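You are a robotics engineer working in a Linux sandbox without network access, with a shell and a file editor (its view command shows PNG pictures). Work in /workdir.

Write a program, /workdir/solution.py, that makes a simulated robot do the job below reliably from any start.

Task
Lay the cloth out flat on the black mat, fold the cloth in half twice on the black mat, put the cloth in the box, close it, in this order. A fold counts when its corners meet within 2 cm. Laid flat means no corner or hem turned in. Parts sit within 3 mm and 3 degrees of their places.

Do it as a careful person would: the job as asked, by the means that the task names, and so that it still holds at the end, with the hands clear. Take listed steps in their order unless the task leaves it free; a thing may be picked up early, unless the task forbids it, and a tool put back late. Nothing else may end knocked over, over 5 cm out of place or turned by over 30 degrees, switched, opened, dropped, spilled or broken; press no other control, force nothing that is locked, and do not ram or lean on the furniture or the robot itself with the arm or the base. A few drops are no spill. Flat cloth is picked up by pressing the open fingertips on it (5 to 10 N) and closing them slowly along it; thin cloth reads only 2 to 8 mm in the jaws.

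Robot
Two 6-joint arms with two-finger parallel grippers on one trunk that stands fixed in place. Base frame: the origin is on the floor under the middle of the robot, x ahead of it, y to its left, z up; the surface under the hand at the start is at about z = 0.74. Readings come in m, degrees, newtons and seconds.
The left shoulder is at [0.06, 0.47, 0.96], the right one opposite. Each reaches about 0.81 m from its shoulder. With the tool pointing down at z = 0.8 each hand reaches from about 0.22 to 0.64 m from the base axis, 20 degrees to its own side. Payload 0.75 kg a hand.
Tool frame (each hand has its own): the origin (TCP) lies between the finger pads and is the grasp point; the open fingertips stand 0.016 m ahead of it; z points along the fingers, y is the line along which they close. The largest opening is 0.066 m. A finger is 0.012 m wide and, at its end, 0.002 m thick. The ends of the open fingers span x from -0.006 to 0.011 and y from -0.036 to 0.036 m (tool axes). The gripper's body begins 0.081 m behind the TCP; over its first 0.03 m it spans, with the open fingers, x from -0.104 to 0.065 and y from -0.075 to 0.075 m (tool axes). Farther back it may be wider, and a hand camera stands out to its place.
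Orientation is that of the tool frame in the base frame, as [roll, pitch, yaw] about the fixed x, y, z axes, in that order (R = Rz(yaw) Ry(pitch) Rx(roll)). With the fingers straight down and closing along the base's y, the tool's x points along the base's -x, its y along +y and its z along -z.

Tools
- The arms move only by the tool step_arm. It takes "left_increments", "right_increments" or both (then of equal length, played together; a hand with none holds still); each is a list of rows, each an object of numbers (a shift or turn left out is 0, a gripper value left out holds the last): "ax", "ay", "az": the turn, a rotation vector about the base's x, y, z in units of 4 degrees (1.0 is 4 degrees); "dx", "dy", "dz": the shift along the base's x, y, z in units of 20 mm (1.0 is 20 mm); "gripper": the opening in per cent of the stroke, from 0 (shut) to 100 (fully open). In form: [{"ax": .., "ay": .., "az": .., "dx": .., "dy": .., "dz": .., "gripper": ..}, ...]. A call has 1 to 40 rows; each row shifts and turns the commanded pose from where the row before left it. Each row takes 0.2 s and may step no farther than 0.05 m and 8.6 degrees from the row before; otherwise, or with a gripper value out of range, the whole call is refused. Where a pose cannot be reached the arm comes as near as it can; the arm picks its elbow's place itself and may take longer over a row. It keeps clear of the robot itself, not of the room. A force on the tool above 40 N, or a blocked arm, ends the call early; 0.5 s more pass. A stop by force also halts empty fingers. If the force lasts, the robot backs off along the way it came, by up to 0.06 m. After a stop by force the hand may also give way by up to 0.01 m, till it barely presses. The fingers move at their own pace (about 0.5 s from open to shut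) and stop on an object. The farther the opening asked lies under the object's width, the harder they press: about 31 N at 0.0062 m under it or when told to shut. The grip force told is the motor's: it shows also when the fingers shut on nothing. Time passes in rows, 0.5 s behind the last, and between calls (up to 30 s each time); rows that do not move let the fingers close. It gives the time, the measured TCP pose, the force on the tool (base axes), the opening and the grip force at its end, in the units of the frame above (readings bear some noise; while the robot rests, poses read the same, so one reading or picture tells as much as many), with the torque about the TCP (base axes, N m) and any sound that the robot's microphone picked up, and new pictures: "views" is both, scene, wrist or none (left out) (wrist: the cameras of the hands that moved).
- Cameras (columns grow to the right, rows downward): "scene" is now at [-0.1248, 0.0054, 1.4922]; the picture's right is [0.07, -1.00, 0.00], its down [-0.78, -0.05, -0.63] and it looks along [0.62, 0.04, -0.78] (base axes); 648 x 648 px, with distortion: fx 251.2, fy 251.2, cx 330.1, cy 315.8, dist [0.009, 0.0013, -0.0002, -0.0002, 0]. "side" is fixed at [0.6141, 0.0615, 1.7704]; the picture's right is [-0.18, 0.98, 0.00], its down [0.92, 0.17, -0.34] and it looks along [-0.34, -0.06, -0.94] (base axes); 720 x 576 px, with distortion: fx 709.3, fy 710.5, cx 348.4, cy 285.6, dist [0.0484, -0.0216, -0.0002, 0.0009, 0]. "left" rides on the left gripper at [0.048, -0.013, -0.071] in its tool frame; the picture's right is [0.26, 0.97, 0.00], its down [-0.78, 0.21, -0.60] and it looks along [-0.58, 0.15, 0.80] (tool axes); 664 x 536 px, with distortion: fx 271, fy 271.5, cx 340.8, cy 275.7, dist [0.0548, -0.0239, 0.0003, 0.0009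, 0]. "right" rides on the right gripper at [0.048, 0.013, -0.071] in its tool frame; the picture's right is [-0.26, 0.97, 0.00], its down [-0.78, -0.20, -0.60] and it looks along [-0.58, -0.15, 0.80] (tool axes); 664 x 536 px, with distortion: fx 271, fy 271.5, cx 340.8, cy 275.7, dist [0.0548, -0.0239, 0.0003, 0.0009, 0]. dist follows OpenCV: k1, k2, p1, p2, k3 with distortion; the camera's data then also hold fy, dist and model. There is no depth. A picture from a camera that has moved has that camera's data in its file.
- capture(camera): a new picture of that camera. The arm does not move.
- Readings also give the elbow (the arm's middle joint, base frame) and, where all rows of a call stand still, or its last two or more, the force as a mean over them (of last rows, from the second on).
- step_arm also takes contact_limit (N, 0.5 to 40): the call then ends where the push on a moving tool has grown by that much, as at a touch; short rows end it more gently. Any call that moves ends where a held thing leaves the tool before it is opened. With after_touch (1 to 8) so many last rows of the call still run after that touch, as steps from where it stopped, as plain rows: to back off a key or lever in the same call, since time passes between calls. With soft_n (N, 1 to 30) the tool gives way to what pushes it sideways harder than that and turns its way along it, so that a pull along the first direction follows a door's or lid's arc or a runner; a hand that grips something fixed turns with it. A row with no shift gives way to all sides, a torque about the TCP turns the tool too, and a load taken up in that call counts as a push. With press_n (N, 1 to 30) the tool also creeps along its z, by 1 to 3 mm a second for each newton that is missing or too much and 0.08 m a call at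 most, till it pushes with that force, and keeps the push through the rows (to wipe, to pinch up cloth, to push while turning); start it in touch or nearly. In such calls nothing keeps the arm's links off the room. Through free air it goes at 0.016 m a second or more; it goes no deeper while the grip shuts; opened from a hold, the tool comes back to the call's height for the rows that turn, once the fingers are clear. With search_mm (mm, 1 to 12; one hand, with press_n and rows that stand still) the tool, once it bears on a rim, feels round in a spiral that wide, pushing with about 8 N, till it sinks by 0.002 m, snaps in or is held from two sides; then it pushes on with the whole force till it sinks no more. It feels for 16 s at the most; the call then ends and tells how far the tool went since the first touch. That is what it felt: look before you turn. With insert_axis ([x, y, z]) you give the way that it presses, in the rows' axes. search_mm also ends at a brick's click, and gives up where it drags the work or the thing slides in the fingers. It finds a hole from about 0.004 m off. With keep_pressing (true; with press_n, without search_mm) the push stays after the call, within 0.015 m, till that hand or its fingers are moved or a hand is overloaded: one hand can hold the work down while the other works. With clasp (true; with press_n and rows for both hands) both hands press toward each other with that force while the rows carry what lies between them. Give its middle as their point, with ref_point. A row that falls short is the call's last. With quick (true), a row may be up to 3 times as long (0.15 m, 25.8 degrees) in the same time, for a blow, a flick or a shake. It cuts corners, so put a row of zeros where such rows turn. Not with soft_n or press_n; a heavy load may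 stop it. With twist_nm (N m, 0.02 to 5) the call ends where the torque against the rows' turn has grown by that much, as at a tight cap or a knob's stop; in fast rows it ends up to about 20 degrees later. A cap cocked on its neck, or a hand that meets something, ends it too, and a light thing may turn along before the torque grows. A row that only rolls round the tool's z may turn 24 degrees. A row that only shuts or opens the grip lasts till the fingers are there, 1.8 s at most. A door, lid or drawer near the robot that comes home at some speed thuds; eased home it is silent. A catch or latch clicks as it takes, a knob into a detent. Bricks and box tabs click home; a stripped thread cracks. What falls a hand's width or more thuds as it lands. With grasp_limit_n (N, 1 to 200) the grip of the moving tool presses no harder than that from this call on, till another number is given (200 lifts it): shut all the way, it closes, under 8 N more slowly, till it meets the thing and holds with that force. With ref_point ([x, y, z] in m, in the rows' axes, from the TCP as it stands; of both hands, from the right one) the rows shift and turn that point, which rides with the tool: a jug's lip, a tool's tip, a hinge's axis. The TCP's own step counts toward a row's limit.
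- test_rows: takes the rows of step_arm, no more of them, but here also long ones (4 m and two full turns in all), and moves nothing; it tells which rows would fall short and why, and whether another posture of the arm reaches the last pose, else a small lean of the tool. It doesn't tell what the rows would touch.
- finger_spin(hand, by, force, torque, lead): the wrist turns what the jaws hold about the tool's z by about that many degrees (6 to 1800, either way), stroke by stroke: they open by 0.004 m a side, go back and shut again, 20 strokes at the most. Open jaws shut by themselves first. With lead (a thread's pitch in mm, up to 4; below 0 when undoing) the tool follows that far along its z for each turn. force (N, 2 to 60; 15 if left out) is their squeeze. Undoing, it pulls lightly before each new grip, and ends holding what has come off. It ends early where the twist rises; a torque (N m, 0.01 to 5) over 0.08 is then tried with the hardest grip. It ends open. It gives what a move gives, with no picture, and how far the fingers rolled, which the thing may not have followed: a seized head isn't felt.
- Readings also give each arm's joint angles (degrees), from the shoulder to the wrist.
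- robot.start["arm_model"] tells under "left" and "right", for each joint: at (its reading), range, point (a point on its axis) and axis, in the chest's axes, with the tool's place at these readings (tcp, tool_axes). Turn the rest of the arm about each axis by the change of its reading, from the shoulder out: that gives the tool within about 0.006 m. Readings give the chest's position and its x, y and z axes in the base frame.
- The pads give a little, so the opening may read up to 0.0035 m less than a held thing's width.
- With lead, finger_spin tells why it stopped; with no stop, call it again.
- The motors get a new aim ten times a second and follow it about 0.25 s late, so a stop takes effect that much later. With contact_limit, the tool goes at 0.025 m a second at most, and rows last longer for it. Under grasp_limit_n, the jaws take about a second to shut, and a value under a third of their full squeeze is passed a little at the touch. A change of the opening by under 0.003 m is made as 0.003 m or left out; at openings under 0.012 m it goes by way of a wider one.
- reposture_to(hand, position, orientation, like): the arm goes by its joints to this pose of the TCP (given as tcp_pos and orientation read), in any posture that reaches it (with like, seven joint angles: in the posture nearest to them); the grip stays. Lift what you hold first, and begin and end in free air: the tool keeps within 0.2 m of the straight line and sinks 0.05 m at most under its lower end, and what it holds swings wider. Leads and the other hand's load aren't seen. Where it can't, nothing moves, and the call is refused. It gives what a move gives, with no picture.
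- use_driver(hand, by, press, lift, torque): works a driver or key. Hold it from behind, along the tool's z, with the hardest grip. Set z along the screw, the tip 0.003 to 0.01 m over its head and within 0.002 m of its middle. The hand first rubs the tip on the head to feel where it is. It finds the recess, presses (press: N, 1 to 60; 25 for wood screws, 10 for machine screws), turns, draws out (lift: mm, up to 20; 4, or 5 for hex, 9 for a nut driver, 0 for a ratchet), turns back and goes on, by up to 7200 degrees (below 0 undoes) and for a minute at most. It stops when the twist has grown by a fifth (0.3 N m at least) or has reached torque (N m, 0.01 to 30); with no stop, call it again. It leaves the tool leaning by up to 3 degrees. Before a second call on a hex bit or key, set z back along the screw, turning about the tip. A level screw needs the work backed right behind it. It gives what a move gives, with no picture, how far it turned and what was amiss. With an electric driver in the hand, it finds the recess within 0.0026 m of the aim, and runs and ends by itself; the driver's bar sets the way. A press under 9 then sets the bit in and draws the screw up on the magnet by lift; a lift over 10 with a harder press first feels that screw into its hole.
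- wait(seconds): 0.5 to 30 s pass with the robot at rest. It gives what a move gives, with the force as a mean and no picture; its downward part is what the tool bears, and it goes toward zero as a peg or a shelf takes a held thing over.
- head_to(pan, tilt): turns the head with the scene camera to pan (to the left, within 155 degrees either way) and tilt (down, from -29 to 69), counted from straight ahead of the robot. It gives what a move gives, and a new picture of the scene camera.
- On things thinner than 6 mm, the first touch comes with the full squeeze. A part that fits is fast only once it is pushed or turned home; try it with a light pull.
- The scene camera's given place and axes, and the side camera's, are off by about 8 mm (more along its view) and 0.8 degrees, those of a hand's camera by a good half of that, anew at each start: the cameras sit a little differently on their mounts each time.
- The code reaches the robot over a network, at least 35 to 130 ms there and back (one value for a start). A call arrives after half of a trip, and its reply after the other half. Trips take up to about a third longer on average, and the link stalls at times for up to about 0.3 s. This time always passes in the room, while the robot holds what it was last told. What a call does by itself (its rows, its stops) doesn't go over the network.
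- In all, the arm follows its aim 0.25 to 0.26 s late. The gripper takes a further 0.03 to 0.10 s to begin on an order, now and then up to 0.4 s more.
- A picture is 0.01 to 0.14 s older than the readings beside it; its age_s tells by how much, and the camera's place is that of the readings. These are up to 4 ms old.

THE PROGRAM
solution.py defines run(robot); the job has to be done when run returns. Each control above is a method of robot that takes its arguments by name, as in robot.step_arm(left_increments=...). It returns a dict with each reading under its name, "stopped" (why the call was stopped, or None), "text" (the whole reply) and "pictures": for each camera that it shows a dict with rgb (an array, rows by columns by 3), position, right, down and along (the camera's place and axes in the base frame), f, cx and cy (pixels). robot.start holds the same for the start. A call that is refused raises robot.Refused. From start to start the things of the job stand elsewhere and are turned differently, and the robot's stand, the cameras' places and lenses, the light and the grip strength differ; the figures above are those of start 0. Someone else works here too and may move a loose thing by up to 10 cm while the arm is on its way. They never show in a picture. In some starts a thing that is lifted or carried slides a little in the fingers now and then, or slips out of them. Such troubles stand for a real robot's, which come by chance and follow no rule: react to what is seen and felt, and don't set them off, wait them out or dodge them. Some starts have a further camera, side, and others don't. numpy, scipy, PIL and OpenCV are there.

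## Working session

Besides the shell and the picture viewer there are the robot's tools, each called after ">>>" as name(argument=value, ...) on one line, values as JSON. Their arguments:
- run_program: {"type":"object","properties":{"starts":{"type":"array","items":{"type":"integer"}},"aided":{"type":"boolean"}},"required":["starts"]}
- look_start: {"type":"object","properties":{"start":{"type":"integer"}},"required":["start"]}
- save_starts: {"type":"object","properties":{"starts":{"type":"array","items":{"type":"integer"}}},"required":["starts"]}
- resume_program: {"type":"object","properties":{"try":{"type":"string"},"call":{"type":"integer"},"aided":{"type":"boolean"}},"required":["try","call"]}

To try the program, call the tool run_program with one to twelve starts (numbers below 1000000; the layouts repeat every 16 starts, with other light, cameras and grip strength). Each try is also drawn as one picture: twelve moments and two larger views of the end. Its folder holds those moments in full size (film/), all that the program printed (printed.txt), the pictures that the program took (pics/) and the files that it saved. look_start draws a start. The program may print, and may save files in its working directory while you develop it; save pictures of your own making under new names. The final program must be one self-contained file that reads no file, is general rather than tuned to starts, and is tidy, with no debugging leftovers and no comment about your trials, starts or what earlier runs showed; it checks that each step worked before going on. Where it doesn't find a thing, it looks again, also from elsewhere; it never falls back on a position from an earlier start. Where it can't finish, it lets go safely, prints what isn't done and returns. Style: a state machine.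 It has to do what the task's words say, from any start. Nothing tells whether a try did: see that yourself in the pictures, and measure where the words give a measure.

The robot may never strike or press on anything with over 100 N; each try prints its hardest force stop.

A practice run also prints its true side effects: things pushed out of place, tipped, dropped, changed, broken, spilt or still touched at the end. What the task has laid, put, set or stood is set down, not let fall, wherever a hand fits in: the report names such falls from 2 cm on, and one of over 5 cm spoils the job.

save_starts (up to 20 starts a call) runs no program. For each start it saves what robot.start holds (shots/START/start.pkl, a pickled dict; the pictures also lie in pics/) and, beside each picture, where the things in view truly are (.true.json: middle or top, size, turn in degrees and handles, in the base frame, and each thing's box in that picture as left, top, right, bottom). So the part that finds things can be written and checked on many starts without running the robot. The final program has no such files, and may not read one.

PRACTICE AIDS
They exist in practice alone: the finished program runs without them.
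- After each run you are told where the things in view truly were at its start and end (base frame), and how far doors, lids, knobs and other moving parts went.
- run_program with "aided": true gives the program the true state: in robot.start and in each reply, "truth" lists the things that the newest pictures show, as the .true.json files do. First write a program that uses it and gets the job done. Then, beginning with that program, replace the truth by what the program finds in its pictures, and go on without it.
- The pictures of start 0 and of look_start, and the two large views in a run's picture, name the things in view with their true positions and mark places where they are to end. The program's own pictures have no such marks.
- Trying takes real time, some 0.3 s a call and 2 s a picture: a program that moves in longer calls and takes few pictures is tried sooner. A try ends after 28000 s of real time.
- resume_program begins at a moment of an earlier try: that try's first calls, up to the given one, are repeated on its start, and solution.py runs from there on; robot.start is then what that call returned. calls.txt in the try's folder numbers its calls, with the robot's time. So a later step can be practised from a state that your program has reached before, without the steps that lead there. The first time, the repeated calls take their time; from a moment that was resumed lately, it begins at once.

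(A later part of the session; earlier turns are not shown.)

```bash
cd /workdir; cat src/d_room.py src/f_hands.py
```

```text
# ---------------------------------------------------------------- room for the hands

def hand_outline():
    """Points on the gripper's rail, motor, camera and wrist, in the tool frame."""
    parts = (((-0.030, 0.028), np.linspace(-0.076, 0.076, 9), (-0.066, -0.105)),
             (np.linspace(-0.108, -0.03, 5), (-0.026, 0.026), (-0.092, -0.14)),
             ((0.035, 0.064), (-0.026, 0.0, 0.026), (-0.060,)),
             ((-0.035, 0.035), (-0.035, 0.035), (-0.16, -0.22)))
    return np.array([(x, y, z) for xs, ys, zs in parts for x in xs for y in ys for z in zs])


class Room:
    """What stands round the cloth, and hand poses that keep clear of it."""
    HAND = hand_outline()
    FIXTURES = (((-0.33, 0.0, 0.0), (0.5, 2.0), 0.835),      # the robot's own stand
                ((1.32, 0.0, 0.0), (0.5, 2.0), 2.0),         # the wall behind the table
                ((0.5, 1.10, 0.0), (2.0, 0.5), 2.0),         # the wall at its left
                ((0.85, 0.55, 0.0), (0.21, 0.22), 0.89))     # what is stored in their corner

    def __init__(self, rig):
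        self.rig = rig
        self.places = {}
        self.gap = 0.034          # kept between the arms

    def obstacles(self, without=()):
        """Blocks (place, half sizes, top), without "box", "lid" or the box's "inside"."""
        solids = list(self.FIXTURES)
        if "box" in self.places and "inside" in without:
            box = self.places["box"]
            solids += [(np.r_[box[:2] + direction(yaw) * (BOX_HALF + 0.006), yaw], (0.01, BOX_HALF), TABLE + BOX_HEIGHT) for yaw in box[2] + 90.0 * np.arange(4)]
        elif "box" in self.places and "box" not in without:
            solids.append((self.places["box"], (BOX_HALF, BOX_HALF), TABLE + BOX_HEIGHT))
        if "lid" in self.places and "lid" not in without:
            solids.append((self.places["lid"], (BOX_HALF, BOX_HALF), TABLE + LID_PLATE[1]))
            solids.append((self.places["lid"], (0.03, 0.009), TABLE + LID_HEIGHT))
        return solids

    def gaps(self, points, without=()):
        """Distance of each point from the nearest obstacle; below zero inside it."""
        gaps = []
        for place, half, top in self.obstacles(without):
            u = direction(place[2])
            d = points[:, :2] - np.asarray(place[:2])
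            out = np.c_[np.abs(d @ u) - half[0], np.abs(d @ across(u)) - half[1], points[:, 2] - top]
            gaps.append(np.linalg.norm(np.maximum(out, 0), axis=1) + np.minimum(out.max(1), 0))
        return np.min(gaps, axis=0)

    def floor_gaps(self, points, without=()):
        """The same for points (x, y) on the mat."""
        points = np.asarray(points, float).reshape(-1, 2)
        return self.gaps(np.c_[points, np.full(len(points), TABLE - 1.0)], without)

    def clearance(self, p, R, opening=0.0, without=()):
        body = p + self.HAND @ R.T
        fingers = p + np.vstack([finger_points(opening, 1), finger_points(opening, -1)]) @ R.T
        return min(self.gaps(np.vstack([body, fingers]), without).min(), body[:, 2].min() - TABLE)

    def grips(self, side, point, closing, opening, leeway=0, height=TABLE, without=()):
        """Ways to set both fingertips down round this point, the easiest first.

        They close along the heading `closing`, give or take `leeway` degrees.
        """
        arm, found = self.rig.arms[side], []
        ahead = self.natural(side, point, None)
        for off in range(-leeway, leeway + 1, 15):
            for flip in (0.0, 180.0):
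                line = ahead + wrap(closing + off + flip - ahead)
                for lean in range(-42, 43, 6):
                    tip = at_height(point, height + 0.007 * abs(math.sin(math.radians(lean))))
                    pose = with_tip(tip, hand_axes(line, lean))
                    if min(arm.margin(*raised(pose, rise)) for rise in (0.0, 0.06)) > 2.5 and self.clearance(*pose, opening, without) > 0.006:
                        found.append(Grip(side, pose, line, opening, abs(lean) + 0.6 * abs(off) + abs(line - ahead) / 15))
        return sorted(found, key=lambda grip: grip.cost)

    def together(self, lefts, rights, gap):
        """The easiest two of these grips that leave room for each other, or None."""
        if not (lefts and rights):
            return None
        lefts, rights = lefts[:40], rights[:40]
        spaces = self.rig.spaces([grip.pose for grip in lefts], [grip.pose for grip in rights])
        costs = np.where(spaces > gap, np.hypot.outer([grip.cost for grip in lefts], [grip.cost for grip in rights]), np.inf)
        a, b = np.unravel_index(costs.argmin(), costs.shape)
        return [lefts[a], rights[b]] if np.isfinite(costs[a, b]) else None

    def strain(self, poses, without=()):
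        """By how many degrees and millimetres these poses come too near to each limit."""
        arms, broken = self.rig.arms, []
        for side, pose in poses.items():
            broken += arms[side].strain(*pose) + [1000 * (0.009 - self.clearance(*pose, without=without))]
        left, right = ([poses.get(side, (arms[side].p, arms[side].R))] for side in SIDES)
        return np.maximum(broken + [1000 * (self.gap - self.rig.spaces(left, right)[0, 0])], 0.0)

    def bend(self, wanted, last, without=()):
        """Poses with the fingertips where they are wanted, turned no more than reach and room demand."""
        def poses(x):
            return {side: with_tip(tip_of(wanted[side]), turn(w) @ last[side][1]) for side, w in zip(wanted, x.reshape(-1, 3))}

        def errors(x):
            trial = poses(x)
            turns = [turn_vector(trial[side][1] @ wanted[side][1].T) for side in wanted]
            return np.r_[np.ravel(turns), 0.7 * x, 20.0 * self.strain(trial, without)]

        x = np.ravel([turn_vector(wanted[side][1] @ last[side][1].T) for side in wanted])
        if np.abs(x).max() > 15.0 or self.strain(wanted, without).any():
            x = least_squares(errors, np.zeros(len(x)), x_scale=10.0, ftol=1e-3, max_nfev=25).x
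        if self.strain(poses(x), without).max() > 3.0:
            raise Trouble("the hands have no room or reach")
        return poses(x)

    def above(self, poses):
        """Free poses a hand's width over these."""
        return self.bend({side: raised(pose, 0.105) for side, pose in poses.items()}, poses)

    def natural(self, side, point, closing):
        """Of the two headings along a closing line, the one that turns the wrist less."""
        ahead = heading(np.asarray(point)[:2] - self.rig.arms[side].shoulder[:2]) + 90.0
        return ahead if closing is None else ahead + wrap(closing - ahead, 180.0)


def lean_of(pose):
    return math.degrees(math.acos(min(1.0, -pose[1][2, 2])))


def raised(pose, height):
    return pose[0] + UP * height, pose[1]


def moved(pose, shift):
    return pose[0] + at_height(shift, 0.0), pose[1]


def tip_of(pose):
    return pose[0] + pose[1] @ [0.002, 0.0, TIP]


def with_tip(tip, R):
    return tip - R @ [0.002, 0.0, TIP], R


class Grip:
    """Where and how one hand sets its open fingers down."""

    def __init__(self, side, pose, closing, opening, cost):
        self.side, self.pose, self.closing, self.opening, self.cost = side, pose, closing, opening, cost


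# ---------------------------------------------------------------- handling cloth

class Hands:
    """Pinches, carries, stretches and lays cloth."""
    PRESS = 11.0              # newtons on the mat during a pinch
    TILT = 2.5                # degrees by which the finger that irons is raised over the one that holds
    WIDE = STROKE - 0.002
    HELD = 0.0009             # least opening with cloth in the jaws

    def __init__(self, rig, room):
        self.rig, self.room, self.arms = rig, room, rig.arms

    def pose(self, side):
        return self.arms[side].p.copy(), self.arms[side].R.copy()

    def tip(self, side):
        return tip_of(self.pose(side))

    def holds(self, side):
        return self.HELD < self.arms[side].opening < 0.02

    def span(self):
        return norm(self.tip("left") - self.tip("right"))

    def touch_down(self, poses, force=PRESS):
        """Sets the fingertips on what lies under them, in steps that all lead downwards, and presses."""
        for height in (0.017, 0.009):
            if any(self.arms[side].p[2] > pose[0][2] + height - 0.004 for side, pose in poses.items()):
                self.rig.go({side: raised(pose, height) for side, pose in poses.items()}, step=0.012)
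        falling = dict(poses)
        for height in (0.001, -0.003, -0.007, -0.011):
            self.rig.go({side: raised(pose, height) for side, pose in falling.items()}, step=0.005, contact=True)
            falling = {side: pose for side, pose in falling.items() if self.arms[side].p[2] < pose[0][2] + height + 0.0025}
            if not falling:
                break
        self.press(poses, force)

    def press(self, sides, force=PRESS):
        """Presses the fingertips down where they are."""
        for _ in range(4):
            heights = {side: self.arms[side].p[2] for side in sides}
            for side in sides:
                self.arms[side].goal = self.arms[side].q.copy()
            self.rig.play({side: [(self.arms[side].goal, None, force)] * 2 for side in sides}, contact=True)
            if max(heights[side] - self.arms[side].p[2] for side in sides) < 0.0012:
                break

    def rub(self, paths, force=PRESS):
        """Follows paths of (pose, opening) pressed on the mat; what the hands lag is added to their aim."""
        extra = {side: UP * (self.arms[side].p[2] - path[0][0][0][2]) for side, path in paths.items()}
        length = len(next(iter(paths.values())))
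        for first in range(1, length + 4, 4):
            parts = {side: path[first:first + 4] or path[-1:] * 2 for side, path in paths.items()}
            rows = {side: [(self.arms[side].joints_for(p + extra[side], R), opening, force) for (p, R), opening in part]
                    for side, part in parts.items()}
            for _ in range(4):
                if self.rig.play(rows, contact=True):
                    break
                rows = {side: part[-1:] * 2 for side, part in rows.items()}
            for side, part in parts.items():
                lag = extra[side][:2] + (part[-1][0][0] - self.arms[side].p)[:2]
                extra[side][:2] = lag * min(1.0, 0.02 / max(norm(lag), 1e-9))

    def approach(self, grips):
        """Brings the open fingers over their places; hands close together come in from outside."""
        poses = {grip.side: grip.pose for grip in grips}
        outward = {side: np.zeros(2) for side in poses}
        if len(grips) == 2 and norm(grips[0].pose[0] - grips[1].pose[0]) < 0.27:
            outward = {side: unit(pose[0] - self.arms[side].shoulder)[:2] * -0.05 for side, pose in poses.items()}
        high = self.room.bend({side: raised(moved(pose, outward[side]), 0.12) for side, pose in poses.items()}, poses)
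        self.rig.swing(high, {grip.side: grip.opening for grip in grips}, rest=0)
        self.rig.go({side: raised(pose, 0.05) for side, pose in poses.items()})

    def shut(self, sides, force=PRESS):
        """Shuts the fingers slowly, pressed down with this force, and goes on where cloth that shifts in the jaws has stopped the robot."""
        for _ in range(3):
            steps = {side: self.arms[side].opening * np.array([0.8, 0.55, 0.3, 0.0]) for side in sides}
            if self.rig.play({side: [(self.arms[side].goal, opening * (opening > 0.012), force) for opening in steps[side]]
                              for side in sides}, contact=True):
                break

    def gather(self, grips, lift):
        """From over their places, shuts the fingers on the cloth and lifts it."""
        poses = {grip.side: grip.pose for grip in grips}
        self.touch_down(poses)
        log('  LANDED', {k: ((self.arms[k].p - p[0]) * 1000).round(1) for k, p in poses.items()})  #dev
        self.shut(poses)
        self.keep_going({side: [raised(pose, lift)] for side, pose in poses.items()}, step=0.01)
        log('  PINCH', {g.side: (self.arms[g.side].opening, round(lean_of(g.pose))) for g in grips})  #dev

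    def pinch(self, grips, lift=0.014, tries=1):
        """Takes the cloth with these grips; a hand that misses tries again. True if every hand holds."""
        for attempt in range(tries):
            if attempt:
                self.rig.swing({grip.side: raised(grip.pose, 0.028) for grip in grips}, {grip.side: grip.opening for grip in grips}, rest=3)
            self.gather(grips, lift)
            grips = [grip for grip in grips if not self.holds(grip.side)]
            if not grips:
                return True
        return False

    def drag(self, poses, shifts, force, openings=(None, None)):
        """Draws the pressed fingertips along."""
        count = max(4, math.ceil(max(map(norm, shifts.values())) / 0.006))
        self.rub({side: [(moved(poses[side], shift * t), openings[0] and openings[0] + (openings[1] - openings[0]) * t)
                         for t in np.linspace(0, 1, count + 1)] for side, shift in shifts.items()}, force)

    def shove(self, shifts, force):
        """Draws the pressed fingertips along until they have truly gone this far."""
        starts = {side: self.pose(side) for side in shifts}
        aims = {side: np.zeros(2) for side in shifts}
        for _ in range(20):
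            lacks = {side: shift - (self.arms[side].p - starts[side][0])[:2] for side, shift in shifts.items()}
            lacks = {side: lack for side, lack in lacks.items() if lack @ unit(shifts[side]) > 0.0012}
            if not lacks:
                break
            for side, lack in lacks.items():
                aims[side] = aims[side] + lack * min(1.0, 0.007 / norm(lack))
            self.rig.play({side: [(self.arms[side].joints_for(*moved(starts[side], aims[side])), None, force)] for side in lacks}, contact=True)

    def iron(self, corners, tug=0.0):
        """Flattens corners = {side: (point, outward)}: one finger holds the cloth down there while the other slides out over the tip."""
        options = [self.room.grips(side, point + out * self.WIDE / 2, heading(out), self.WIDE, leeway=15) for side, (point, out) in corners.items()]
        both = len(options) == 2 and self.room.together(*options, 0.075)
        for grips in [both] if both else [found[:1] for found in options if found]:
            outs = {grip.side: direction(grip.closing) * np.sign(direction(grip.closing) @ corners[grip.side][1]) for grip in grips}
            shifts = {side: out * (self.WIDE - 0.012) / 2 for side, out in outs.items()}
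            poses = {grip.side: with_tip(tip_of(moved(grip.pose, -shifts[grip.side])),
                                         turn(at_height(across(outs[grip.side]), 0.0) * -self.TILT) @ grip.pose[1]) for grip in grips}
            self.rig.park([side for side in SIDES if side not in poses])
            self.approach([Grip(side, pose, None, 0.012, 0.0) for side, pose in poses.items()])
            self.touch_down(poses, 9.0)
            goals = {side: self.arms[side].p[:2] + shifts[side] + outs[side] * tug for side in poses}
            self.drag(poses, shifts, 9.0, (0.012, self.WIDE))
            lacks = {side: (goals[side] - self.arms[side].p[:2]) @ outs[side] for side in poses}
            log('  IRON', {g.side: (round(g.closing), round(lean_of(g.pose)), round(1000 * lacks[g.side], 1)) for g in grips})  #dev
            self.shove({side: outs[side] * lack for side, lack in lacks.items() if lack > 0.001}, 9.0)
            self.lift_off(list(poses))

    def remaining(self, routes):
        """What is left of these routes from where the hands are."""
        offs = np.sum([[norm(p - self.arms[side].p) + 0.003 * norm(turn_vector(R @ self.arms[side].R.T)) for p, R in route]
                       for side, route in routes.items()], axis=0)
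        return {side: route[min(int(offs.argmin()) + 1, len(route) - 1):] for side, route in routes.items()}

    def keep_going(self, routes, **options):
        """Follows the routes, and takes them up again where a stop was only cloth shifting."""
        for _ in range(5):
            if self.rig.follow(routes, **options) or not self.rig.slipped():
                break
            routes = self.remaining(routes)

    def plan(self, ways, step=0.022, without=(), start=None):
        """Poses along ways = {side: [(fingertips, heading of the closing line, tilt if any)]}, leaned as little as may be."""
        last = start or {side: self.arms[side].pose_at(self.arms[side].goal) for side in ways}
        before, routes = dict(last), {side: [] for side in ways}
        for leg in zip(*ways.values()):
            after = {side: with_tip(np.asarray(tip, float), turn(sum(tilt, np.zeros(3))) @ hand_axes(closing)) for side, (tip, closing, *tilt) in zip(ways, leg)}
            moves = {side: (tip_of(after[side]) - tip_of(before[side]), turn_vector(after[side][1] @ before[side][1].T)) for side in ways}
            count = math.ceil(max(max(norm(d) / step, norm(w) / 6.0, 1.0) for d, w in moves.values()))
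            for t in np.arange(1, count + 1) / count:
                last = self.room.bend({side: with_tip(tip_of(before[side]) + d * t, turn(w * t) @ before[side][1])
                                       for side, (d, w) in moves.items()}, last, without)
                for side in ways:
                    routes[side].append(last[side])
            before = after
        return routes

    def carry(self, ways, step=0.022, without=(), **options):
        """Goes along these ways; where the robot finds its arms too close, they lean farther apart for the rest."""
        routes, usual = self.plan(ways, step, without), self.room.gap
        try:
            while True:
                try:
                    return self.keep_going(routes, step=0.04, twist=7.5, **options)
                except Trouble:
                    if "other arm" not in self.rig.stopped or self.room.gap > usual + 0.025:
                        raise
                self.room.gap += 0.01
                routes = self.plan({side: [(tip_of(pose), heading(pose[1][:, 1])) for pose in route]
                                    for side, route in self.remaining(routes).items()}, step, without)
        finally:
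            self.room.gap = usual

    def closing(self, side):
        return heading(self.arms[side].R[:, 1])

    def stretch(self, limit):
        """Moves the hands apart until the cloth holds them back; returns their distance."""
        poses = {side: self.arms[side].pose_at(self.arms[side].goal) for side in SIDES}
        along = unit(poses["left"][0] - poses["right"][0])
        lags, pulled = [], 0.0
        while self.span() < limit and pulled < 0.3 and all(map(self.holds, SIDES)):
            pulled += 0.016
            self.rig.go({side: (p + along * SIGN[side] * pulled / 2, R) for side, (p, R) in poses.items()}, contact=True)
            lags.append(pulled - self.span())
            if self.rig.stopped or lags[-1] - min(lags) > 0.008:
                break
        return self.span()

    def set_down(self, sides):
        """Lowers the hands until what they hold rests on something."""
        drop = min(self.tip(side)[2] for side in sides) - TABLE - 0.012
        poses = {side: self.pose(side) for side in sides}
        if drop > 0.0:
            low = self.room.bend({side: raised(pose, -drop) for side, pose in poses.items()}, poses, without=("box", "lid"))
            self.rig.go(low, step=0.01, contact=True, contact_limit=12)

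    def open(self, sides, opening):
        self.rig.play({side: [(self.arms[side].goal, opening * t, 0.0) for t in (0.3, 0.6, 1, 1)] for side in sides})

    def let_go(self, sides, opening=0.04):
        self.open(sides, opening)
        self.lift_off(sides)

    def lift_off(self, sides):
        poses = {side: self.pose(side) for side in sides}
        high = self.room.above(poses)
        self.keep_going({side: [raised(pose, 0.03), high[side]] for side, pose in poses.items()}, step=0.02, rest=0)
```

```bash
cd /workdir; cat src/e_sight.py
```

```text
# ---------------------------------------------------------------- the cloth in pictures

def yellowness(view):
    """Above zero on the cloth, below zero elsewhere."""
    if not hasattr(view, "yellow"):
        red, green, blue = cv2.GaussianBlur(balanced(view), (0, 0), 0.7).transpose(2, 0, 1)
        strength = red - blue - 0.25 * red - 0.28
        hue = 8.0 * (green - blue - 0.6 * (red - blue))
        view.yellow = np.clip(np.minimum(strength, hue), -0.5, 0.5)
    return view.yellow


class Outline:
    """The cloth's outline on the mat: what every view that sees a spot takes for cloth."""
    CELL = 0.002
    ORIGIN = np.array([0.14, -0.64])
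    SHAPE = (360, 630)

    def __init__(self, views, height=0.002):
        cells = np.indices(self.SHAPE).reshape(2, -1).T
        points = np.c_[self.ORIGIN + cells * self.CELL, np.full(len(cells), TABLE + height)]
        score = np.full(len(cells), np.inf)
        for view in views:
            values, seen = sample(view, yellowness(view), points)
            score = np.where(seen, np.minimum(score, values), score)
        self.views = views
        self.seen = np.isfinite(score).reshape(self.SHAPE)
        mask = ndimage.binary_closing(self.seen & (score.reshape(self.SHAPE) > 0), iterations=1)
        labels, count = ndimage.label(mask)
        self.mask = ndimage.binary_fill_holes(labels == 1 + np.argmax(np.bincount(labels.ravel(), minlength=2)[1:]))
        self.area = float(self.mask.sum()) * self.CELL ** 2
        self.points = self.ORIGIN + np.argwhere(self.mask) * self.CELL
        self.middle = self.points.mean(0) if self.area else None
        self.rim = self.trace_rim() if self.area else None

    def cells(self, points):
        return tuple(np.clip(np.round((points - self.ORIGIN) / self.CELL).astype(int), 0, np.array(self.SHAPE) - 1).T)

    def seen_at(self, points):
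        return self.seen[self.cells(points)]

    def covers(self, points):
        return self.mask[self.cells(points)]

    def nearest(self, point):
        return self.rim[np.linalg.norm(self.rim - point, axis=1).argmin()]

    def trace_rim(self):
        """The outline as points one cell apart, counter-clockwise."""
        rim = max(cv2.findContours(self.mask.astype(np.uint8), cv2.RETR_EXTERNAL, cv2.CHAIN_APPROX_NONE)[0], key=len)
        rim = ndimage.gaussian_filter1d(self.ORIGIN + rim[:, 0, ::-1] * self.CELL, 1.0, axis=0, mode="wrap")
        closed = np.vstack([rim, rim[:1]])
        way = np.r_[0, np.cumsum(np.linalg.norm(np.diff(closed, axis=0), axis=1))]
        steps = np.arange(0, max(way[-1], self.CELL), self.CELL)
        rim = np.c_[np.interp(steps, way, closed[:, 0]), np.interp(steps, way, closed[:, 1])]
        return rim if (rim[:, 0] * np.roll(rim[:, 1], -1) - rim[:, 1] * np.roll(rim[:, 0], -1)).sum() > 0 else rim[::-1]

    def angles(self, span):
        """The inner angle at each rim point between the points `span` before and behind it."""
        k = round(span / self.CELL)
        ahead, back = np.roll(self.rim, -k, axis=0) - self.rim, np.roll(self.rim, k, axis=0) - self.rim
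        start = np.degrees(np.arctan2(ahead[:, 1], ahead[:, 0]))
        angle = (np.degrees(np.arctan2(back[:, 1], back[:, 0])) - start) % 360
        return angle, start + angle / 2

    def tips(self):
        """Places where the outline sticks out, each with how little it looks like a free corner."""
        (fine, _), (middle, inward), (wide, _) = self.angles(0.010), self.angles(0.026), self.angles(0.046)
        sharp = 0.6 * fine + 0.4 * middle
        found = []
        for i in np.flatnonzero((sharp == ndimage.minimum_filter1d(sharp, 25, mode="wrap")) & (middle < 150)):
            bow = 0.0
            for way in (1, -1):
                side = self.rim[(i + way * np.arange(2, 24)) % len(self.rim)]
                bow += np.abs((side - side[0]) @ across(unit(side[-1] - side[0]))).max()
            doubt = abs(middle[i] - 88) / 25 + abs(wide[i] - 85) / 30 + max(0.0, fine[i] - 105) / 15 + bow / 0.008
            found.append(Tip(self.rim[i], -direction(inward[i]), doubt))
        return sorted(found, key=lambda tip: tip.doubt)

    def corners(self):
        """Where the lines of the four edges meet: near left, near right, far right, far left."""
        corners = cv2.boxPoints(cv2.minAreaRect(self.points.astype(np.float32))).astype(float)
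        for reach in (0.03, 0.012, 0.006):
            lines = []
            for a, b in zip(corners, np.roll(corners, -1, axis=0)):
                u = unit(b - a)
                share = (self.rim - a) @ u / max(norm(b - a), 1e-6)
                edge = self.rim[(np.abs(share - 0.5) < 0.35) & (np.abs((self.rim - a) @ across(u)) < reach)]
                line = cv2.fitLine(edge.astype(np.float32), cv2.DIST_HUBER, 0.002, 1e-4, 1e-4).ravel() if len(edge) > 5 else np.r_[u, a]
                lines.append(line.astype(float) if abs(line[:2] @ u) > 0.9 else np.r_[u, a])
            corners = np.array([a[2:] + a[:2] * np.linalg.lstsq(np.c_[a[:2], -b[:2]], b[2:] - a[2:], rcond=None)[0][0]
                                for a, b in zip(np.roll(lines, 1, axis=0), lines)])
        if across(corners[1] - corners[0]) @ (corners[2] - corners[1]) < 0:
            corners = corners[::-1]
        return np.roll(corners, -int(np.argmin((corners + np.roll(corners, -1, axis=0))[:, 0])), axis=0)


class Square:
    """An outline measured as a four-sided shape."""

    def __init__(self, outline):
        self.corners = corners = outline.corners()
        self.middle = corners.mean(0)
        self.sides = np.linalg.norm(np.roll(corners, -1, axis=0) - corners, axis=1)         # near, right, far, left
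        self.outward = np.array([unit(unit(c - a) + unit(c - b)) for a, c, b in zip(np.roll(corners, 1, axis=0), corners, np.roll(corners, -1, axis=0))])
        self.skew = abs(norm(corners[0] - corners[2]) - norm(corners[1] - corners[3]))
        self.share = outline.area / CLOTH ** 2
        self.blunt = np.array([norm(outline.nearest(corner) - corner) for corner in corners])
        ring = corners.astype(np.float32)
        inner = outline.rim[np.linalg.norm(outline.rim[:, None] - corners, axis=2).min(1) > 0.05]
        self.ragged = max((abs(cv2.pointPolygonTest(ring, tuple(map(float, point)), True)) for point in inner[::2]), default=1.0)
        log('SQUARE', (self.sides * 1000).round(), 'skew %.0f share %.3f ragged %.0f' % (self.skew * 1000, self.share, self.ragged * 1000), 'blunt', (self.blunt * 1000).round())  #dev

    def lies_open(self):
        """Whether no more is amiss than the tips of the corners."""
        return self.share > 0.925 and self.sides.min() > 0.292 and self.ragged < 0.016 and self.blunt.max() < 0.038

    def unevenness(self):
        """Up to 1 for a cloth that lies flat, with no corner or hem turned in."""
        return max((1.005 - self.share) / 0.035, (CLOTH - self.sides.min()) / 0.013, self.skew / 0.025,
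                   self.ragged / 0.012, self.blunt.max() / 0.015)

    def strip_error(self):
        """By how much the corners miss each other if this is the cloth folded once, its hems near."""
        if not 0.45 < self.share < 0.56 or self.sides[0] < 0.29:
            return math.inf
        return math.hypot(max(0.0, self.sides[0] - CLOTH), 2 * max(0.0, self.sides[1::2].max() - CLOTH / 2 - 0.003))

    def packet_error(self):
        """The same for the cloth folded twice."""
        if not 0.21 < self.share < 0.31:
            return math.inf
        return 2 * math.hypot(*(max(0.0, self.sides[k::2].max() - CLOTH / 2 - 0.002) for k in (0, 1)))


class Tip:
    """A place where the outline sticks out."""

    def __init__(self, point, outward, doubt):
        self.point, self.outward, self.doubt = point, outward, doubt


# ---------------------------------------------------------------- looking round

class Eyes:
    """Takes the cameras to where they see a thing, and keeps the room's places up to date."""
    HEAD = (0.0, 45.0)

    def __init__(self, rig, room):
        self.rig, self.room = rig, room
        self.excess = {}          # how much higher than expected box and lid seemed when they were last found

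    def viewpoint(self, side, target, distance, roll=0.0, least=0, beyond=-1.0):
        """The most upright free pose that shows the target from at least `beyond` to the hand's own side."""
        for lean in range(least, 70, 4):
            pose = self.rig.viewpoint(side, target, distance, lean, roll)
            if self.rig.arms[side].margin(*pose) > 2.0 and self.room.clearance(*pose) > 0.02 and pose[0][1] * SIGN[side] > beyond:
                return pose
        return None

    def views_from(self, poses):
        poses = {side: pose for side, pose in poses.items() if pose}
        if poses:
            self.rig.swing(poses, rest=2)
        return [self.rig.look(side) for side in poses]

    def turn_head(self, pan, tilt):
        self.rig.take(self.rig.robot.head_to(pan=pan, tilt=tilt))

    def lookouts(self):
        """Views of the whole table: from the head first, then from elsewhere."""
        self.rig.park(opening=0.0)
        yield self.rig.look("scene")
        for pan in (25.0, -25.0):
            self.turn_head(pan, self.HEAD[1] + 8.0)
            view = self.rig.look("scene")
            self.turn_head(*self.HEAD)
            yield view
        for y in (0.35, 0.12):
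            yield from self.views_from({side: self.viewpoint(side, at_height((0.48, y * SIGN[side]), TABLE), 0.45, beyond=0.12) for side in SIDES})

    def search(self, kind, foot=TABLE):
        """Rough place of the lid or the box."""
        for view in self.lookouts():
            place = search_block(view, kind, foot)
            if place is not None:
                place, agreeing = fit_place([view], kind, place, (8, 4) if view.q is None else (30, 12, 5), foot)
                if agreeing:
                    return place
        raise Trouble("the %s is nowhere to be seen" % kind)

    def survey(self):
        """Finds box and lid, and calibrates arms and cameras on their outlines."""
        rig = self.rig
        self.turn_head(*self.HEAD)
        for _ in range(3):
            places = {kind: self.search(kind) for kind in NEAREST_HAND}
            targets = {side: at_height(places[kind], TABLE + 0.02) for kind, side in NEAREST_HAND.items()}
            kinds = {side: kind for kind, side in NEAREST_HAND.items()}
            scene = rig.look("scene")
            sightings = [(kind, scene) for kind in places]
            for distance, lean, roll in ((0.42, 35, 0), (0.34, 20, 65), (0.30, -8, 40), (0.36, 5, -20), (0.33, 20, -70), (0.27, 10, 0)):
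                poses = {side: self.viewpoint(side, targets[side], distance, roll * SIGN[side], lean) for side in SIDES}
                sightings += [(kinds[view.name], view) for view in self.views_from(poses)]
            for side in SIDES:
                rig.park()
                for distance, roll in ((0.36, 0), (0.32, 50), (0.32, -50)):
                    pose = self.viewpoint(side, targets[OTHER[side]], distance, roll)
                    sightings += [(kinds[OTHER[side]], view) for view in self.views_from({side: pose})]
            rig.park()
            places, agrees = calibrate(rig, sightings, places)
            log('SURVEY', places, np.array(agrees) * 1)  #dev
            own = [[agree for (kind, view), agree in zip(sightings, agrees) if view.name == side and kind == kinds[side]] for side in SIDES]
            if all(agrees[:2]) and all(len(flags) >= 4 and sum(flags) >= len(flags) - 1 for flags in own):
                self.room.places = places
                return
        raise Trouble("the cameras do not agree on box and lid")

    def find(self, kind, side, foot=TABLE):
        """Place of the lid (with its handle's heading) or the box, as this hand's camera sees it."""
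        place = self.room.places[kind]
        for attempt in range(4):
            if attempt:
                place = self.search(kind, foot)
            self.rig.park([OTHER[side]])
            views = []
            for distance, roll in ((0.33, 40.0), (0.30, -30.0)):
                views += self.views_from({side: self.viewpoint(side, at_height(place, foot + 0.02), distance, roll + 10.0 * attempt)})
            if not views:
                continue
            place, agreeing = fit_place(views, kind, place, (16, 7, 4), foot)
            log('FIND', kind, side, place, agreeing)  #dev
            if agreeing >= 38 * len(views):
                if kind == "lid":
                    place[2] = handle_heading(views, place, foot)
                self.room.places[kind] = place
                self.excess[kind] = fit_height(views, kind, place, foot)
                log('  HEIGHT', kind, round(1000 * self.excess[kind], 1))  #dev
                return place
        raise Trouble("the %s cannot be made out" % kind)

    def watch(self, view):
        """Notices in a view of the head where box or lid have been moved."""
        for kind, place in self.room.places.items():
            if view.q is None and fit_place([view], kind, place, (4,))[1] < 25:
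                found = search_block(view, kind)
                log('WATCH', kind, place, found)  #dev
                if found is not None:
                    found, agreeing = fit_place([view], kind, found, (8, 4))
                    self.room.places[kind] = found if agreeing >= 20 else place

    def glance(self):
        """Takes the hands out of the way and brings the places of box and lid up to date."""
        self.watch(next(self.lookouts()))

    def lid_on_box(self):
        """Whether the head sees the lid on top of the box, seated or not."""
        view, box = next(self.lookouts()), self.room.places["box"]
        place = search_block(view, "lid", TABLE + SEAT)
        if place is None or norm(place[:2] - box[:2]) > 0.09:
            return False
        self.room.places["lid"] = fit_place([view], "lid", place, (8, 4), TABLE + SEAT)[0]
        return True

    def contents(self):
        """The spots (x, y) of the box's floor that cloth covers, and how much cloth shows at or beyond its rim (square metres)."""
        box, cell = self.room.places["box"], 0.003
        self.rig.park(["right"])
        views = []
        for roll in (40.0, -40.0):
            views += self.views_from({"left": self.viewpoint("left", at_height(box, TABLE + 0.03), 0.42, roll)})
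        if not views:
            raise Trouble("the box cannot be looked into")
        grid = np.mgrid[-0.2:0.2:cell, -0.2:0.2:cell].reshape(2, -1).T
        points, radius = box[:2] + grid @ rot_z(box[2])[:2, :2].T, np.abs(grid).max(1)

        def shown(z):
            samples = [sample(view, yellowness(view), np.c_[points, np.full(len(points), z)]) for view in views]
            return np.any([seen & (values > 0.05) for values, seen in samples], axis=0)

        JOB.box_shot(views)  #dev
        return points[shown(TABLE + 0.008) & (radius < BOX_HALF)], cell ** 2 * (shown(TABLE + BOX_HEIGHT) & (radius > BOX_HALF - 0.007)).sum()

    def cloth(self, height=0.002):
        """The cloth's outline, from two to four views of the hands' cameras."""
        for view in self.lookouts():
            rough = Outline([view], 0.01)
            if rough.area > 0.004:
                self.watch(view)
                break
        else:
            raise Trouble("the cloth is nowhere to be seen")
        low, high = rough.points.min(0), rough.points.max(0)
        middle, reach = (low + high) / 2, max(0.04, (high[0] - low[0]) / 2 - 0.07)
        views = []
        for ahead in (-reach - 0.02, reach - 0.02) if norm(high - low) > 0.26 or rough.area < 0.02 else (-0.05,):
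            poses = {}
            for side in SIDES:
                target = at_height(middle + [ahead, 0.03 * SIGN[side]], TABLE)
                roll = 0.8 * heading(target - self.rig.arms[side].shoulder)
                poses[side] = self.viewpoint(side, target, 0.42, roll, beyond=middle[1] * SIGN[side] + 0.11)
            views += self.views_from(poses)
        outline = Outline(views, height)
        if (outline.seen_at(rough.points)).mean() < 0.99:
            outline = Outline(views + [view], height)
        if outline.area < 0.003:
            raise Trouble("the cloth cannot be made out")
        JOB.record(outline)  #dev
        return outline
```

```bash
cd /workdir; cat src/c_rigid.py src/g_box.py
```

```text
# ---------------------------------------------------------------- box and lid in pictures

def mat_colour(view):
    """Median colour of the dark, grey pixels on the table."""
    xs, ys = np.meshgrid(np.linspace(0.26, 0.8, 50), np.linspace(-0.55, 0.55, 90))
    values, seen = sample(view, view.rgb, np.c_[xs.ravel(), ys.ravel(), np.full(xs.size, TABLE)])
    values = values[seen & (values.max(1) - values.min(1) < 0.3 * values.max(1))]
    if len(values) < 20:
        return np.full(3, 70.0)
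    return np.median(values[values.sum(1) <= np.percentile(values.sum(1), 45)], axis=0)


def balanced(view):
    """The picture in units of the mat's colour."""
    if not hasattr(view, "relative"):
        view.relative = (view.rgb / np.maximum(mat_colour(view), 8.0)).astype(np.float32)
    return view.relative


def sample(view, image, points):
    """Values of the image at these points in space, and which of them are in plain view."""
    pixels = view.project(points)
    height, width = view.free.shape
    seen = ((np.asarray(points).reshape(-1, 3) - view.C) @ view.R[:, 2] > 0.02)
    seen &= (pixels > 1).all(1) & (pixels < [width - 2, height - 2]).all(1)
    pixels = np.where(seen[:, None], pixels, 0.0)
    seen &= view.free[pixels[:, 1].astype(int), pixels[:, 0].astype(int)]
    planes = [image] if image.ndim == 2 else [image[..., k] for k in range(image.shape[2])]
    values = [ndimage.map_coordinates(plane, pixels.T[::-1], order=1, output=float) for plane in planes]
    return (values[0] if image.ndim == 2 else np.stack(values, 1)), seen


def score_image(view, kind):
    """Near 1 on the lid or the box, near 0 on the mat."""
    im = balanced(view)
    if kind == "lid":
        return np.clip((im[..., 2] - np.maximum(im[..., 0], 0.8 * im[..., 1]) - 0.15) / 1.0, 0, 1.6)
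    return np.clip(im.min(2) - 0.8 * (im.max(2) - im.min(2)) - 0.6, 0, 2.0)


def block(kind, place, foot=TABLE):
    """Corners of the lid's plate or of the box."""
    heights = LID_PLATE if kind == "lid" else (0.0, BOX_HEIGHT)
    return np.array([at_height(c, foot + z) for z in heights for c in square(np.asarray(place), BOX_HALF)])


def trace(view, score, vertices, reach, pose=None):
    """Edge points near the outline of a block: (normalised point, first vertex, second vertex)."""
    C, R = view.C, view.R
    if pose is not None:
        view.C, view.R = pose
    ring = ConvexHull(view.project(vertices)).vertices
    middle = view.project(vertices.mean(0))[0]
    found = [np.zeros((0, 4))]
    offsets = np.arange(-reach, reach + 0.01, 0.5)
    smooth = cv2.GaussianBlur(np.minimum(score, 1.0) if reach > 5 else score, (0, 0), 0.6 + reach / 30)
    for a, b in zip(ring, np.roll(ring, -1)):
        upright = norm(vertices[a] - vertices[b]) < 0.1
        in_shadow = max(a, b) < 4 and norm(vertices[4] - vertices[0]) > 0.02
        if upright or in_shadow:
            continue
        along = np.linspace(0.06, 0.94, 24)[:, None]
        points = vertices[a] + (vertices[b] - vertices[a]) * along
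        _, seen = sample(view, smooth, points)
        pixels = view.project(points)
        normals = np.array([unit(across(t)) for t in np.gradient(pixels, axis=0)])
        normals *= np.sign(((pixels - middle) * normals).sum(1))[:, None]
        line = pixels[:, None] + normals[:, None] * offsets[None, :, None]
        at = [line[..., 1], line[..., 0]]
        drop = -np.gradient(ndimage.map_coordinates(smooth, at, order=1, mode="nearest"), axis=1)
        drop *= ndimage.map_coordinates(view.free.astype(np.uint8), at, order=0)
        for i in np.flatnonzero(seen):
            k = int(drop[i].argmax())
            near = slice(max(0, k - 4), k + 5)
            if drop[i, near].sum() > 0.2 and 0 < k < len(offsets) - 1:
                weights = np.maximum(drop[i, near] - 0.3 * drop[i, k], 0)
                edge = pixels[i] + normals[i] * (weights @ offsets[near] / weights.sum())
                found.append(np.r_[view.normalised(edge)[0], a, b][None])
    view.C, view.R = C, R
    return np.vstack(found)


def misfit(pose, vertices, edge, f):
    """Distances in pixels from traced edge points to the block's edges."""
    c = (vertices - pose[0]) @ pose[1]
    lines = np.cross(c[edge[:, 2].astype(int)], c[edge[:, 3].astype(int)])
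    return f * ((lines[:, :2] * edge[:, :2]).sum(1) + lines[:, 2]) / np.hypot(lines[:, 0], lines[:, 1])


def lock_on(view, kind, place):
    """Traces a block's outline although the camera's pose is only roughly known."""
    score, vertices = score_image(view, kind), block(kind, place)
    reaches = (48, 24, 10, 4) if view.q is not None else (4,)
    shift = np.zeros(6)

    def pose(x):
        return view.C + x[:3] / 1000, turn(x[3:]) @ view.R

    for reach in reaches:
        edge = trace(view, score, vertices, reach, pose(shift))
        if len(edge) < 16:
            return edge[:0]
        spread = max(0.5, reach / 8)
        shift = least_squares(lambda x: np.r_[misfit(pose(x), vertices, edge, view.f) / spread, x[:3] / 30, x[3:] / 6],
                              shift, loss="cauchy").x
    return edge[np.abs(misfit(pose(shift), vertices, edge, view.f)) < 1.2]


def fit_place(views, kind, place, reaches, foot=TABLE):
    """The place (x, y, yaw) of the lid or box that fits calibrated views, and how much of its outline agrees."""
    place = np.array(place, float)
    scores = [score_image(view, kind) for view in views]
    scale = np.array([0.001, 0.001, 0.5])

    def errors(x):
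        vertices = block(kind, place + x * scale, foot)
        return np.concatenate([misfit((v.C, v.R), vertices, e, v.f) for v, e in zip(views, edges)])

    for reach in reaches:
        edges = [trace(v, s, block(kind, place, foot), reach) for v, s in zip(views, scores)]
        if sum(map(len, edges)) < 16:
            return place, 0
        step = least_squares(lambda x: np.r_[errors(x) / max(0.5, reach / 6), x / 50], np.zeros(3), loss="cauchy").x
        good = int((np.abs(errors(step)) < 1.5).sum())
        place = place + step * scale
    return place, good


def fit_height(views, kind, place, foot):
    """By how much the lid or box at this place stands higher than on `foot`."""
    edges = [trace(view, score_image(view, kind), block(kind, place, foot), 6) for view in views]

    def errors(x):
        vertices = block(kind, place + x[:3] * [0.001, 0.001, 0.5], foot + x[3] / 1000)
        return np.concatenate([misfit((v.C, v.R), vertices, e, v.f) for v, e in zip(views, edges)] + [x / 50])

    return least_squares(errors, np.zeros(4), loss="soft_l1").x[3] / 1000


def search_block(view, kind, foot=TABLE):
    """Rough place of the lid or the box anywhere on the table, or None."""
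    cell = 0.006
    xs, ys = np.meshgrid(np.arange(0.06, 0.96, cell), np.arange(-0.78, 0.78, cell), indexing="ij")
    height = foot + (LID_PLATE[1] if kind == "lid" else BOX_HEIGHT / 2)
    values, seen = sample(view, np.minimum(score_image(view, kind), 1.0), np.c_[xs.ravel(), ys.ravel(), np.full(xs.size, height)])
    top = (values * seen).reshape(xs.shape).astype(np.float32)
    grid = np.stack(np.meshgrid(*[np.arange(-36, 37) * cell] * 2, indexing="ij"), -1)
    allowed = (xs > 0.24) & (xs < 0.78) & (np.abs(ys) < 0.58)
    best = (0.0, None)
    for yaw in np.arange(0, 90, 5.0):
        u, v = grid @ direction(yaw), grid @ across(direction(yaw))
        means = [cv2.filter2D(top, -1, (k / k.sum()).astype(np.float32)) for k in
                 [(np.abs(u) < 0.104) & (np.abs(v) < 0.104)] +
                 [(np.abs(a - 0.135) < 0.02) & (np.abs(b) < 0.108) for a, b in ((u, v), (-u, v), (v, u), (-v, u))]]
        around = np.sort(means[1:], axis=0)
        contrast = (means[0] - 0.2 * around[3] - 0.5 * around[2] - 0.15 * (around[1] + around[0])) * allowed
        k = np.unravel_index(contrast.argmax(), contrast.shape)
        if contrast[k] > best[0]:
            best = (contrast[k], np.array([xs[k], ys[k], yaw]))
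    return best[1] if best[0] > 0.3 else None


def handle_heading(views, place, foot=TABLE):
    """Heading of the lid's handle: its top is lighter than what lies close around it."""
    lengthwise = np.r_[-0.026:-0.0139:7j, 0.014:0.026:7j]
    contrasts = []
    for yaw in (place[2], place[2] + 90.0):
        u, v = direction(yaw), across(direction(yaw))
        total = 0.0
        for view in views:
            light = np.log(view.rgb.mean(2) + 4.0)
            lines = [sample(view, light, [at_height(place[:2] + a * u + b * v, foot + LID_HEIGHT) for a in lengthwise])
                     for b in (-0.013, -0.004, 0.004, 0.013)]
            seen = np.all([line[1] for line in lines], axis=0)
            total += ((lines[1][0] + lines[2][0] - lines[0][0] - lines[3][0]) * seen).sum()
        contrasts.append(total)
    return place[2] + 90.0 * int(np.argmax(contrasts))


def calibrate(rig, sightings, places):
    """Fits the arms' and cameras' errors, and the places of box and lid, to their outlines.

    sightings are (kind, view); returns the places and, for each sighting, whether it agrees.
    """
    joint, mount, base = [1.2, 0.7, 0.7, 2.0, 2.0, 2.0], [4, 4, 7, 0.5, 0.5, 0.5], [7, 5, 3]
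    spread = np.r_[joint, mount, base, joint, mount, base, [8, 8, 12, 0.9, 0.9, 0.9], [60, 60, 15] * 2]

    def apply(x):
        x = x * spread
        rig.arms["left"].correct(x[:15])
        rig.arms["right"].correct(x[15:30])
        rig.scene_error = x[30:36]
        return {kind: places[kind] + y * [0.001, 0.001, 1] for kind, y in (("lid", x[36:39]), ("box", x[39:]))}

    def errors(x):
        blocks = {kind: block(kind, place) for kind, place in apply(x).items()}
        return [misfit(rig.pose_of(view), blocks[kind], edge, view.f) for (kind, view), edge in zip(sightings, edges)]

    def solve(x, scale):
        def softened(x):
            misfits = np.concatenate(errors(x)) / scale
            return np.r_[np.sign(misfits) * np.sqrt(np.log1p(misfits ** 2)), x]

        return least_squares(softened, x, max_nfev=12).x

    x = np.zeros(len(spread))
    for scales in ((15.0, 5.0), (8.0, 2.0)):
        found = apply(x)
        edges = [lock_on(rig.place_view(view), kind, found[kind])[::2]
                 if view.name in ("scene", NEAREST_HAND[kind]) else np.zeros((0, 4)) for kind, view in sightings]
        for scale in scales:
            x = solve(x, scale)
    for reach, scale in ((16, 2.0), (7, 1.0), (4, 0.8)):
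        found = apply(x)
        edges = [trace(rig.place_view(view), score_image(view, kind), block(kind, found[kind]), min(reach, 16 if view.q is not None else 4))
                 for kind, view in sightings]
        x = solve(x, scale)
    agrees = [int((np.abs(e) < 1.0).sum()) >= max(14, 0.6 * len(e)) for e in errors(x)]
    found = apply(x)
    rig.take(rig.reply)
    return found, agrees


# ---------------------------------------------------------------- box and lid

def taken_along(pose, place, goal, rise=0.0):
    """The pose of a hand once it has taken a thing from one place (x, y, yaw) to another."""
    Z = rot_z(goal[2] - place[2])
    return at_height(goal, rise) + Z @ (pose[0] - at_height(place, 0.0)), Z @ pose[1]


class Mover:
    """Slides the box by a wall and carries the lid by its handle."""
    HANDLE = (0.013, 0.022)       # openings of the jaws on the lid's handle
    WALL = (0.0012, 0.009)        # and on the wall of the box

    def __init__(self, rig, room, eyes):
        self.rig, self.room, self.eyes = rig, room, eyes

    def jaws(self, side, opening):
        self.rig.play({side: [(self.rig.arms[side].goal, opening, 0.0)] * 4}, contact=True)

    def holds(self, side, openings):
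        return openings[0] < self.rig.arms[side].opening < openings[1]

    def plan(self, grips, place, goals, rise=0.0, fits=lambda way: True):
        """The easiest grip, and the goal, with which the thing can be taken all the way."""
        options = [(grip.cost + abs(goal[2] - place[2]) / 12 + 500 * norm(goal[:2] - goals[0][:2]), grip, goal) for grip in grips for goal in goals]
        for _, grip, goal in sorted(options, key=lambda option: option[0]):
            arm = self.rig.arms[grip.side]
            places = [place + (goal - place) * t for t in np.linspace(0, 1, 13)]
            way = [taken_along(grip.pose, place, there, rise) for there in places]
            joints = np.array([arm.joints_for(*pose) for pose in way])
            if min(arm.margin(*pose) for pose in way) > 1.5 and np.abs(np.diff(joints, axis=0)).max() < 90.0 and fits(places):
                return grip, goal
        raise Trouble("no grip takes it all the way")

    def grasp(self, grip, openings):
        """Shuts the jaws on what lies under the grip; False, with the hand clear again, if it is not there."""
        rig, side = self.rig, grip.side
        rig.swing(self.room.above({side: grip.pose}), grip.opening, rest=0)
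        rig.go({side: raised(grip.pose, 0.035)})
        if rig.settle({side: grip.pose}, step=0.008, tries=2) and norm(rig.arms[side].p - grip.pose[0]) < 0.006:
            self.jaws(side, max(0.0, openings[0] - 0.005))
            log('  GRASP', side, rig.arms[side].opening, (rig.arms[side].p - grip.pose[0]) * 1000)  #dev
            if self.holds(side, openings):
                return True
        self.release(side, grip.opening)
        return False

    def release(self, side, opening):
        self.jaws(side, opening)
        pose = self.rig.arms[side].p, self.rig.arms[side].R
        self.rig.follow({side: [raised(pose, 0.03), self.room.above({side: pose})[side]]}, step=0.02, rest=0)

    def slide_box(self, spot, short=0.0):
        """One go at sliding the box to this spot, or up to `short` nearer to the arm; returns where it was grasped, or None."""
        box = self.eyes.find("box", "left")
        grips = []
        for outward in (direction(box[2] + 90.0 * k) for k in range(4)):
            for grip in self.room.grips("left", box[:2] + outward * (BOX_HALF - 0.0025), heading(outward), 0.035,
                                        height=TABLE + BOX_HEIGHT - 0.02, without=("box",)):
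                along = outward @ unit(spot - box[:2])
                grip.cost += 100 * (1.0 - abs(along)) + 15 * (along < 0)
                grips.append(grip)
        nearer = unit(self.rig.arms["left"].shoulder[:2] - spot) * short
        grip, goal = self.plan(grips, box, [np.r_[spot + nearer * t, box[2]] for t in (0.0, 1.0)])
        if not self.grasp(grip, self.WALL):
            return None
        end = taken_along(grip.pose, box, goal)
        self.rig.follow({"left": [raised(grip.pose, 0.003), raised(end, 0.003), end]}, step=0.015, contact=True)
        self.release("left", 0.03)
        self.room.places["box"] = goal
        return box

    def take_lid(self, side, goals, foot=TABLE, rise=0.0):
        """Grasps the handle; returns the lid's place, the grip and the goal it suits, or None."""
        lid = self.eyes.find("lid", side, foot)
        height = foot + LID_PLATE[1] + 0.005 + (max(0.0, self.eyes.excess["lid"]) if foot > TABLE else 0.0)
        grips = self.room.grips(side, lid, lid[2] + 90.0, 0.05, height=height, without=("lid",))
        if not grips and foot == TABLE:
            return self.draw_lid(side, lid)
        goals = [np.r_[goal[:2], lid[2] + wrap(goal[2] - lid[2]) + extra] for goal in goals for extra in (-360.0, 0.0, 360.0)]

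        def fits(way):
            gaps = [self.room.floor_gaps(square(there, BOX_HALF), ("lid", "box") if rise else ("lid",)).min() for there in way]
            return min(gaps) > min(0.006, gaps[0], gaps[-1]) - 0.002

        grip, goal = self.plan(grips, lid, goals, rise, fits)
        return (lid, grip, goal) if self.grasp(grip, self.HANDLE) else None

    def draw_lid(self, side, lid):
        """Draws a lid that lies too far off for a level grip nearer, with the jaws loosely round its handle."""
        rig = self.rig
        wanted = {side: with_tip(at_height(lid, TABLE + LID_PLATE[1] + 0.014), hand_axes(self.room.natural(side, lid, lid[2] + 90.0)))}
        pose = self.room.bend(wanted, wanted, without=("lid",))[side]
        shift = unit(rig.arms[side].shoulder[:2] - lid[:2]) * 0.08
        rig.swing(self.room.above({side: pose}), 0.05, rest=0)
        if rig.follow({side: [raised(pose, 0.035), pose]}, step=0.01):
            self.jaws(side, 0.026)
            rig.go({side: moved(pose, shift)}, step=0.012, contact=True)
            self.room.places["lid"] = lid + np.r_[shift, 0.0]
        self.release(side, 0.05)

    def move_lid(self, side, goals, foot=TABLE):
        """One go at setting the lid down at one of these places on the mat."""
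        rise = 0.016 if foot == TABLE else 0.028
        taken = self.take_lid(side, goals, foot, 0.0 if foot == TABLE else rise)
        if taken:
            lid, grip, goal = taken
            way = [taken_along(grip.pose, lid, lid + (goal - lid) * t, rise) for t in np.linspace(0, 1, 5)]
            end = taken_along(grip.pose, lid, goal, TABLE - foot)
            if self.rig.follow({side: way + [raised(end, 0.016)]}, step=0.02):
                self.rig.go({side: end}, step=0.006, contact=True)
                self.room.places["lid"] = goal
            elif self.holds(side, self.HANDLE):
                raise Trouble("the lid has met something")
            self.release(side, grip.opening)

    def close_box(self):
        """One go at setting the lid on the box."""
        rig, arm = self.rig, self.rig.arms["left"]
        box = self.eyes.find("box", "left")
        taken = self.take_lid("left", [box + [0.0, 0.0, 90.0 * k] for k in range(4)], rise=BOX_HEIGHT)
        if not taken:
            return
        lid, grip, goal = taken
        held = arm.p.copy(), arm.R.copy()
        way = [taken_along(held, lid, lid + (goal - lid) * t, BOX_HEIGHT + 0.018) for t in np.linspace(0, 1, 5)]
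        seat = taken_along(held, lid, goal, SEAT)
        if rig.follow({"left": way}, step=0.025) and rig.settle({"left": raised(seat, 0.016)}, within=0.0007, tries=4):
            log('  OVER', (arm.p - seat[0]) * 1000, turn_vector(arm.R @ seat[1].T), arm.opening)  #dev
            rig.go({"left": raised(seat, -0.003)}, step=0.003, contact=True)
            log('  SEAT', (arm.p - seat[0]) * 1000, turn_vector(arm.R @ seat[1].T), arm.force)  #dev
            if arm.p[2] > seat[0][2] + 0.002:
                rig.take(rig.robot.step_arm(left_increments=[{}] * 4, press_n=6, search_mm=6))
                arm.rebase()
                log('  SEARCHED', (arm.p - seat[0]) * 1000, rig.reply['text'][-300:])  #dev
        elif self.holds("left", self.HANDLE):
            raise Trouble("the lid has met something")
        self.release("left", grip.opening)
```

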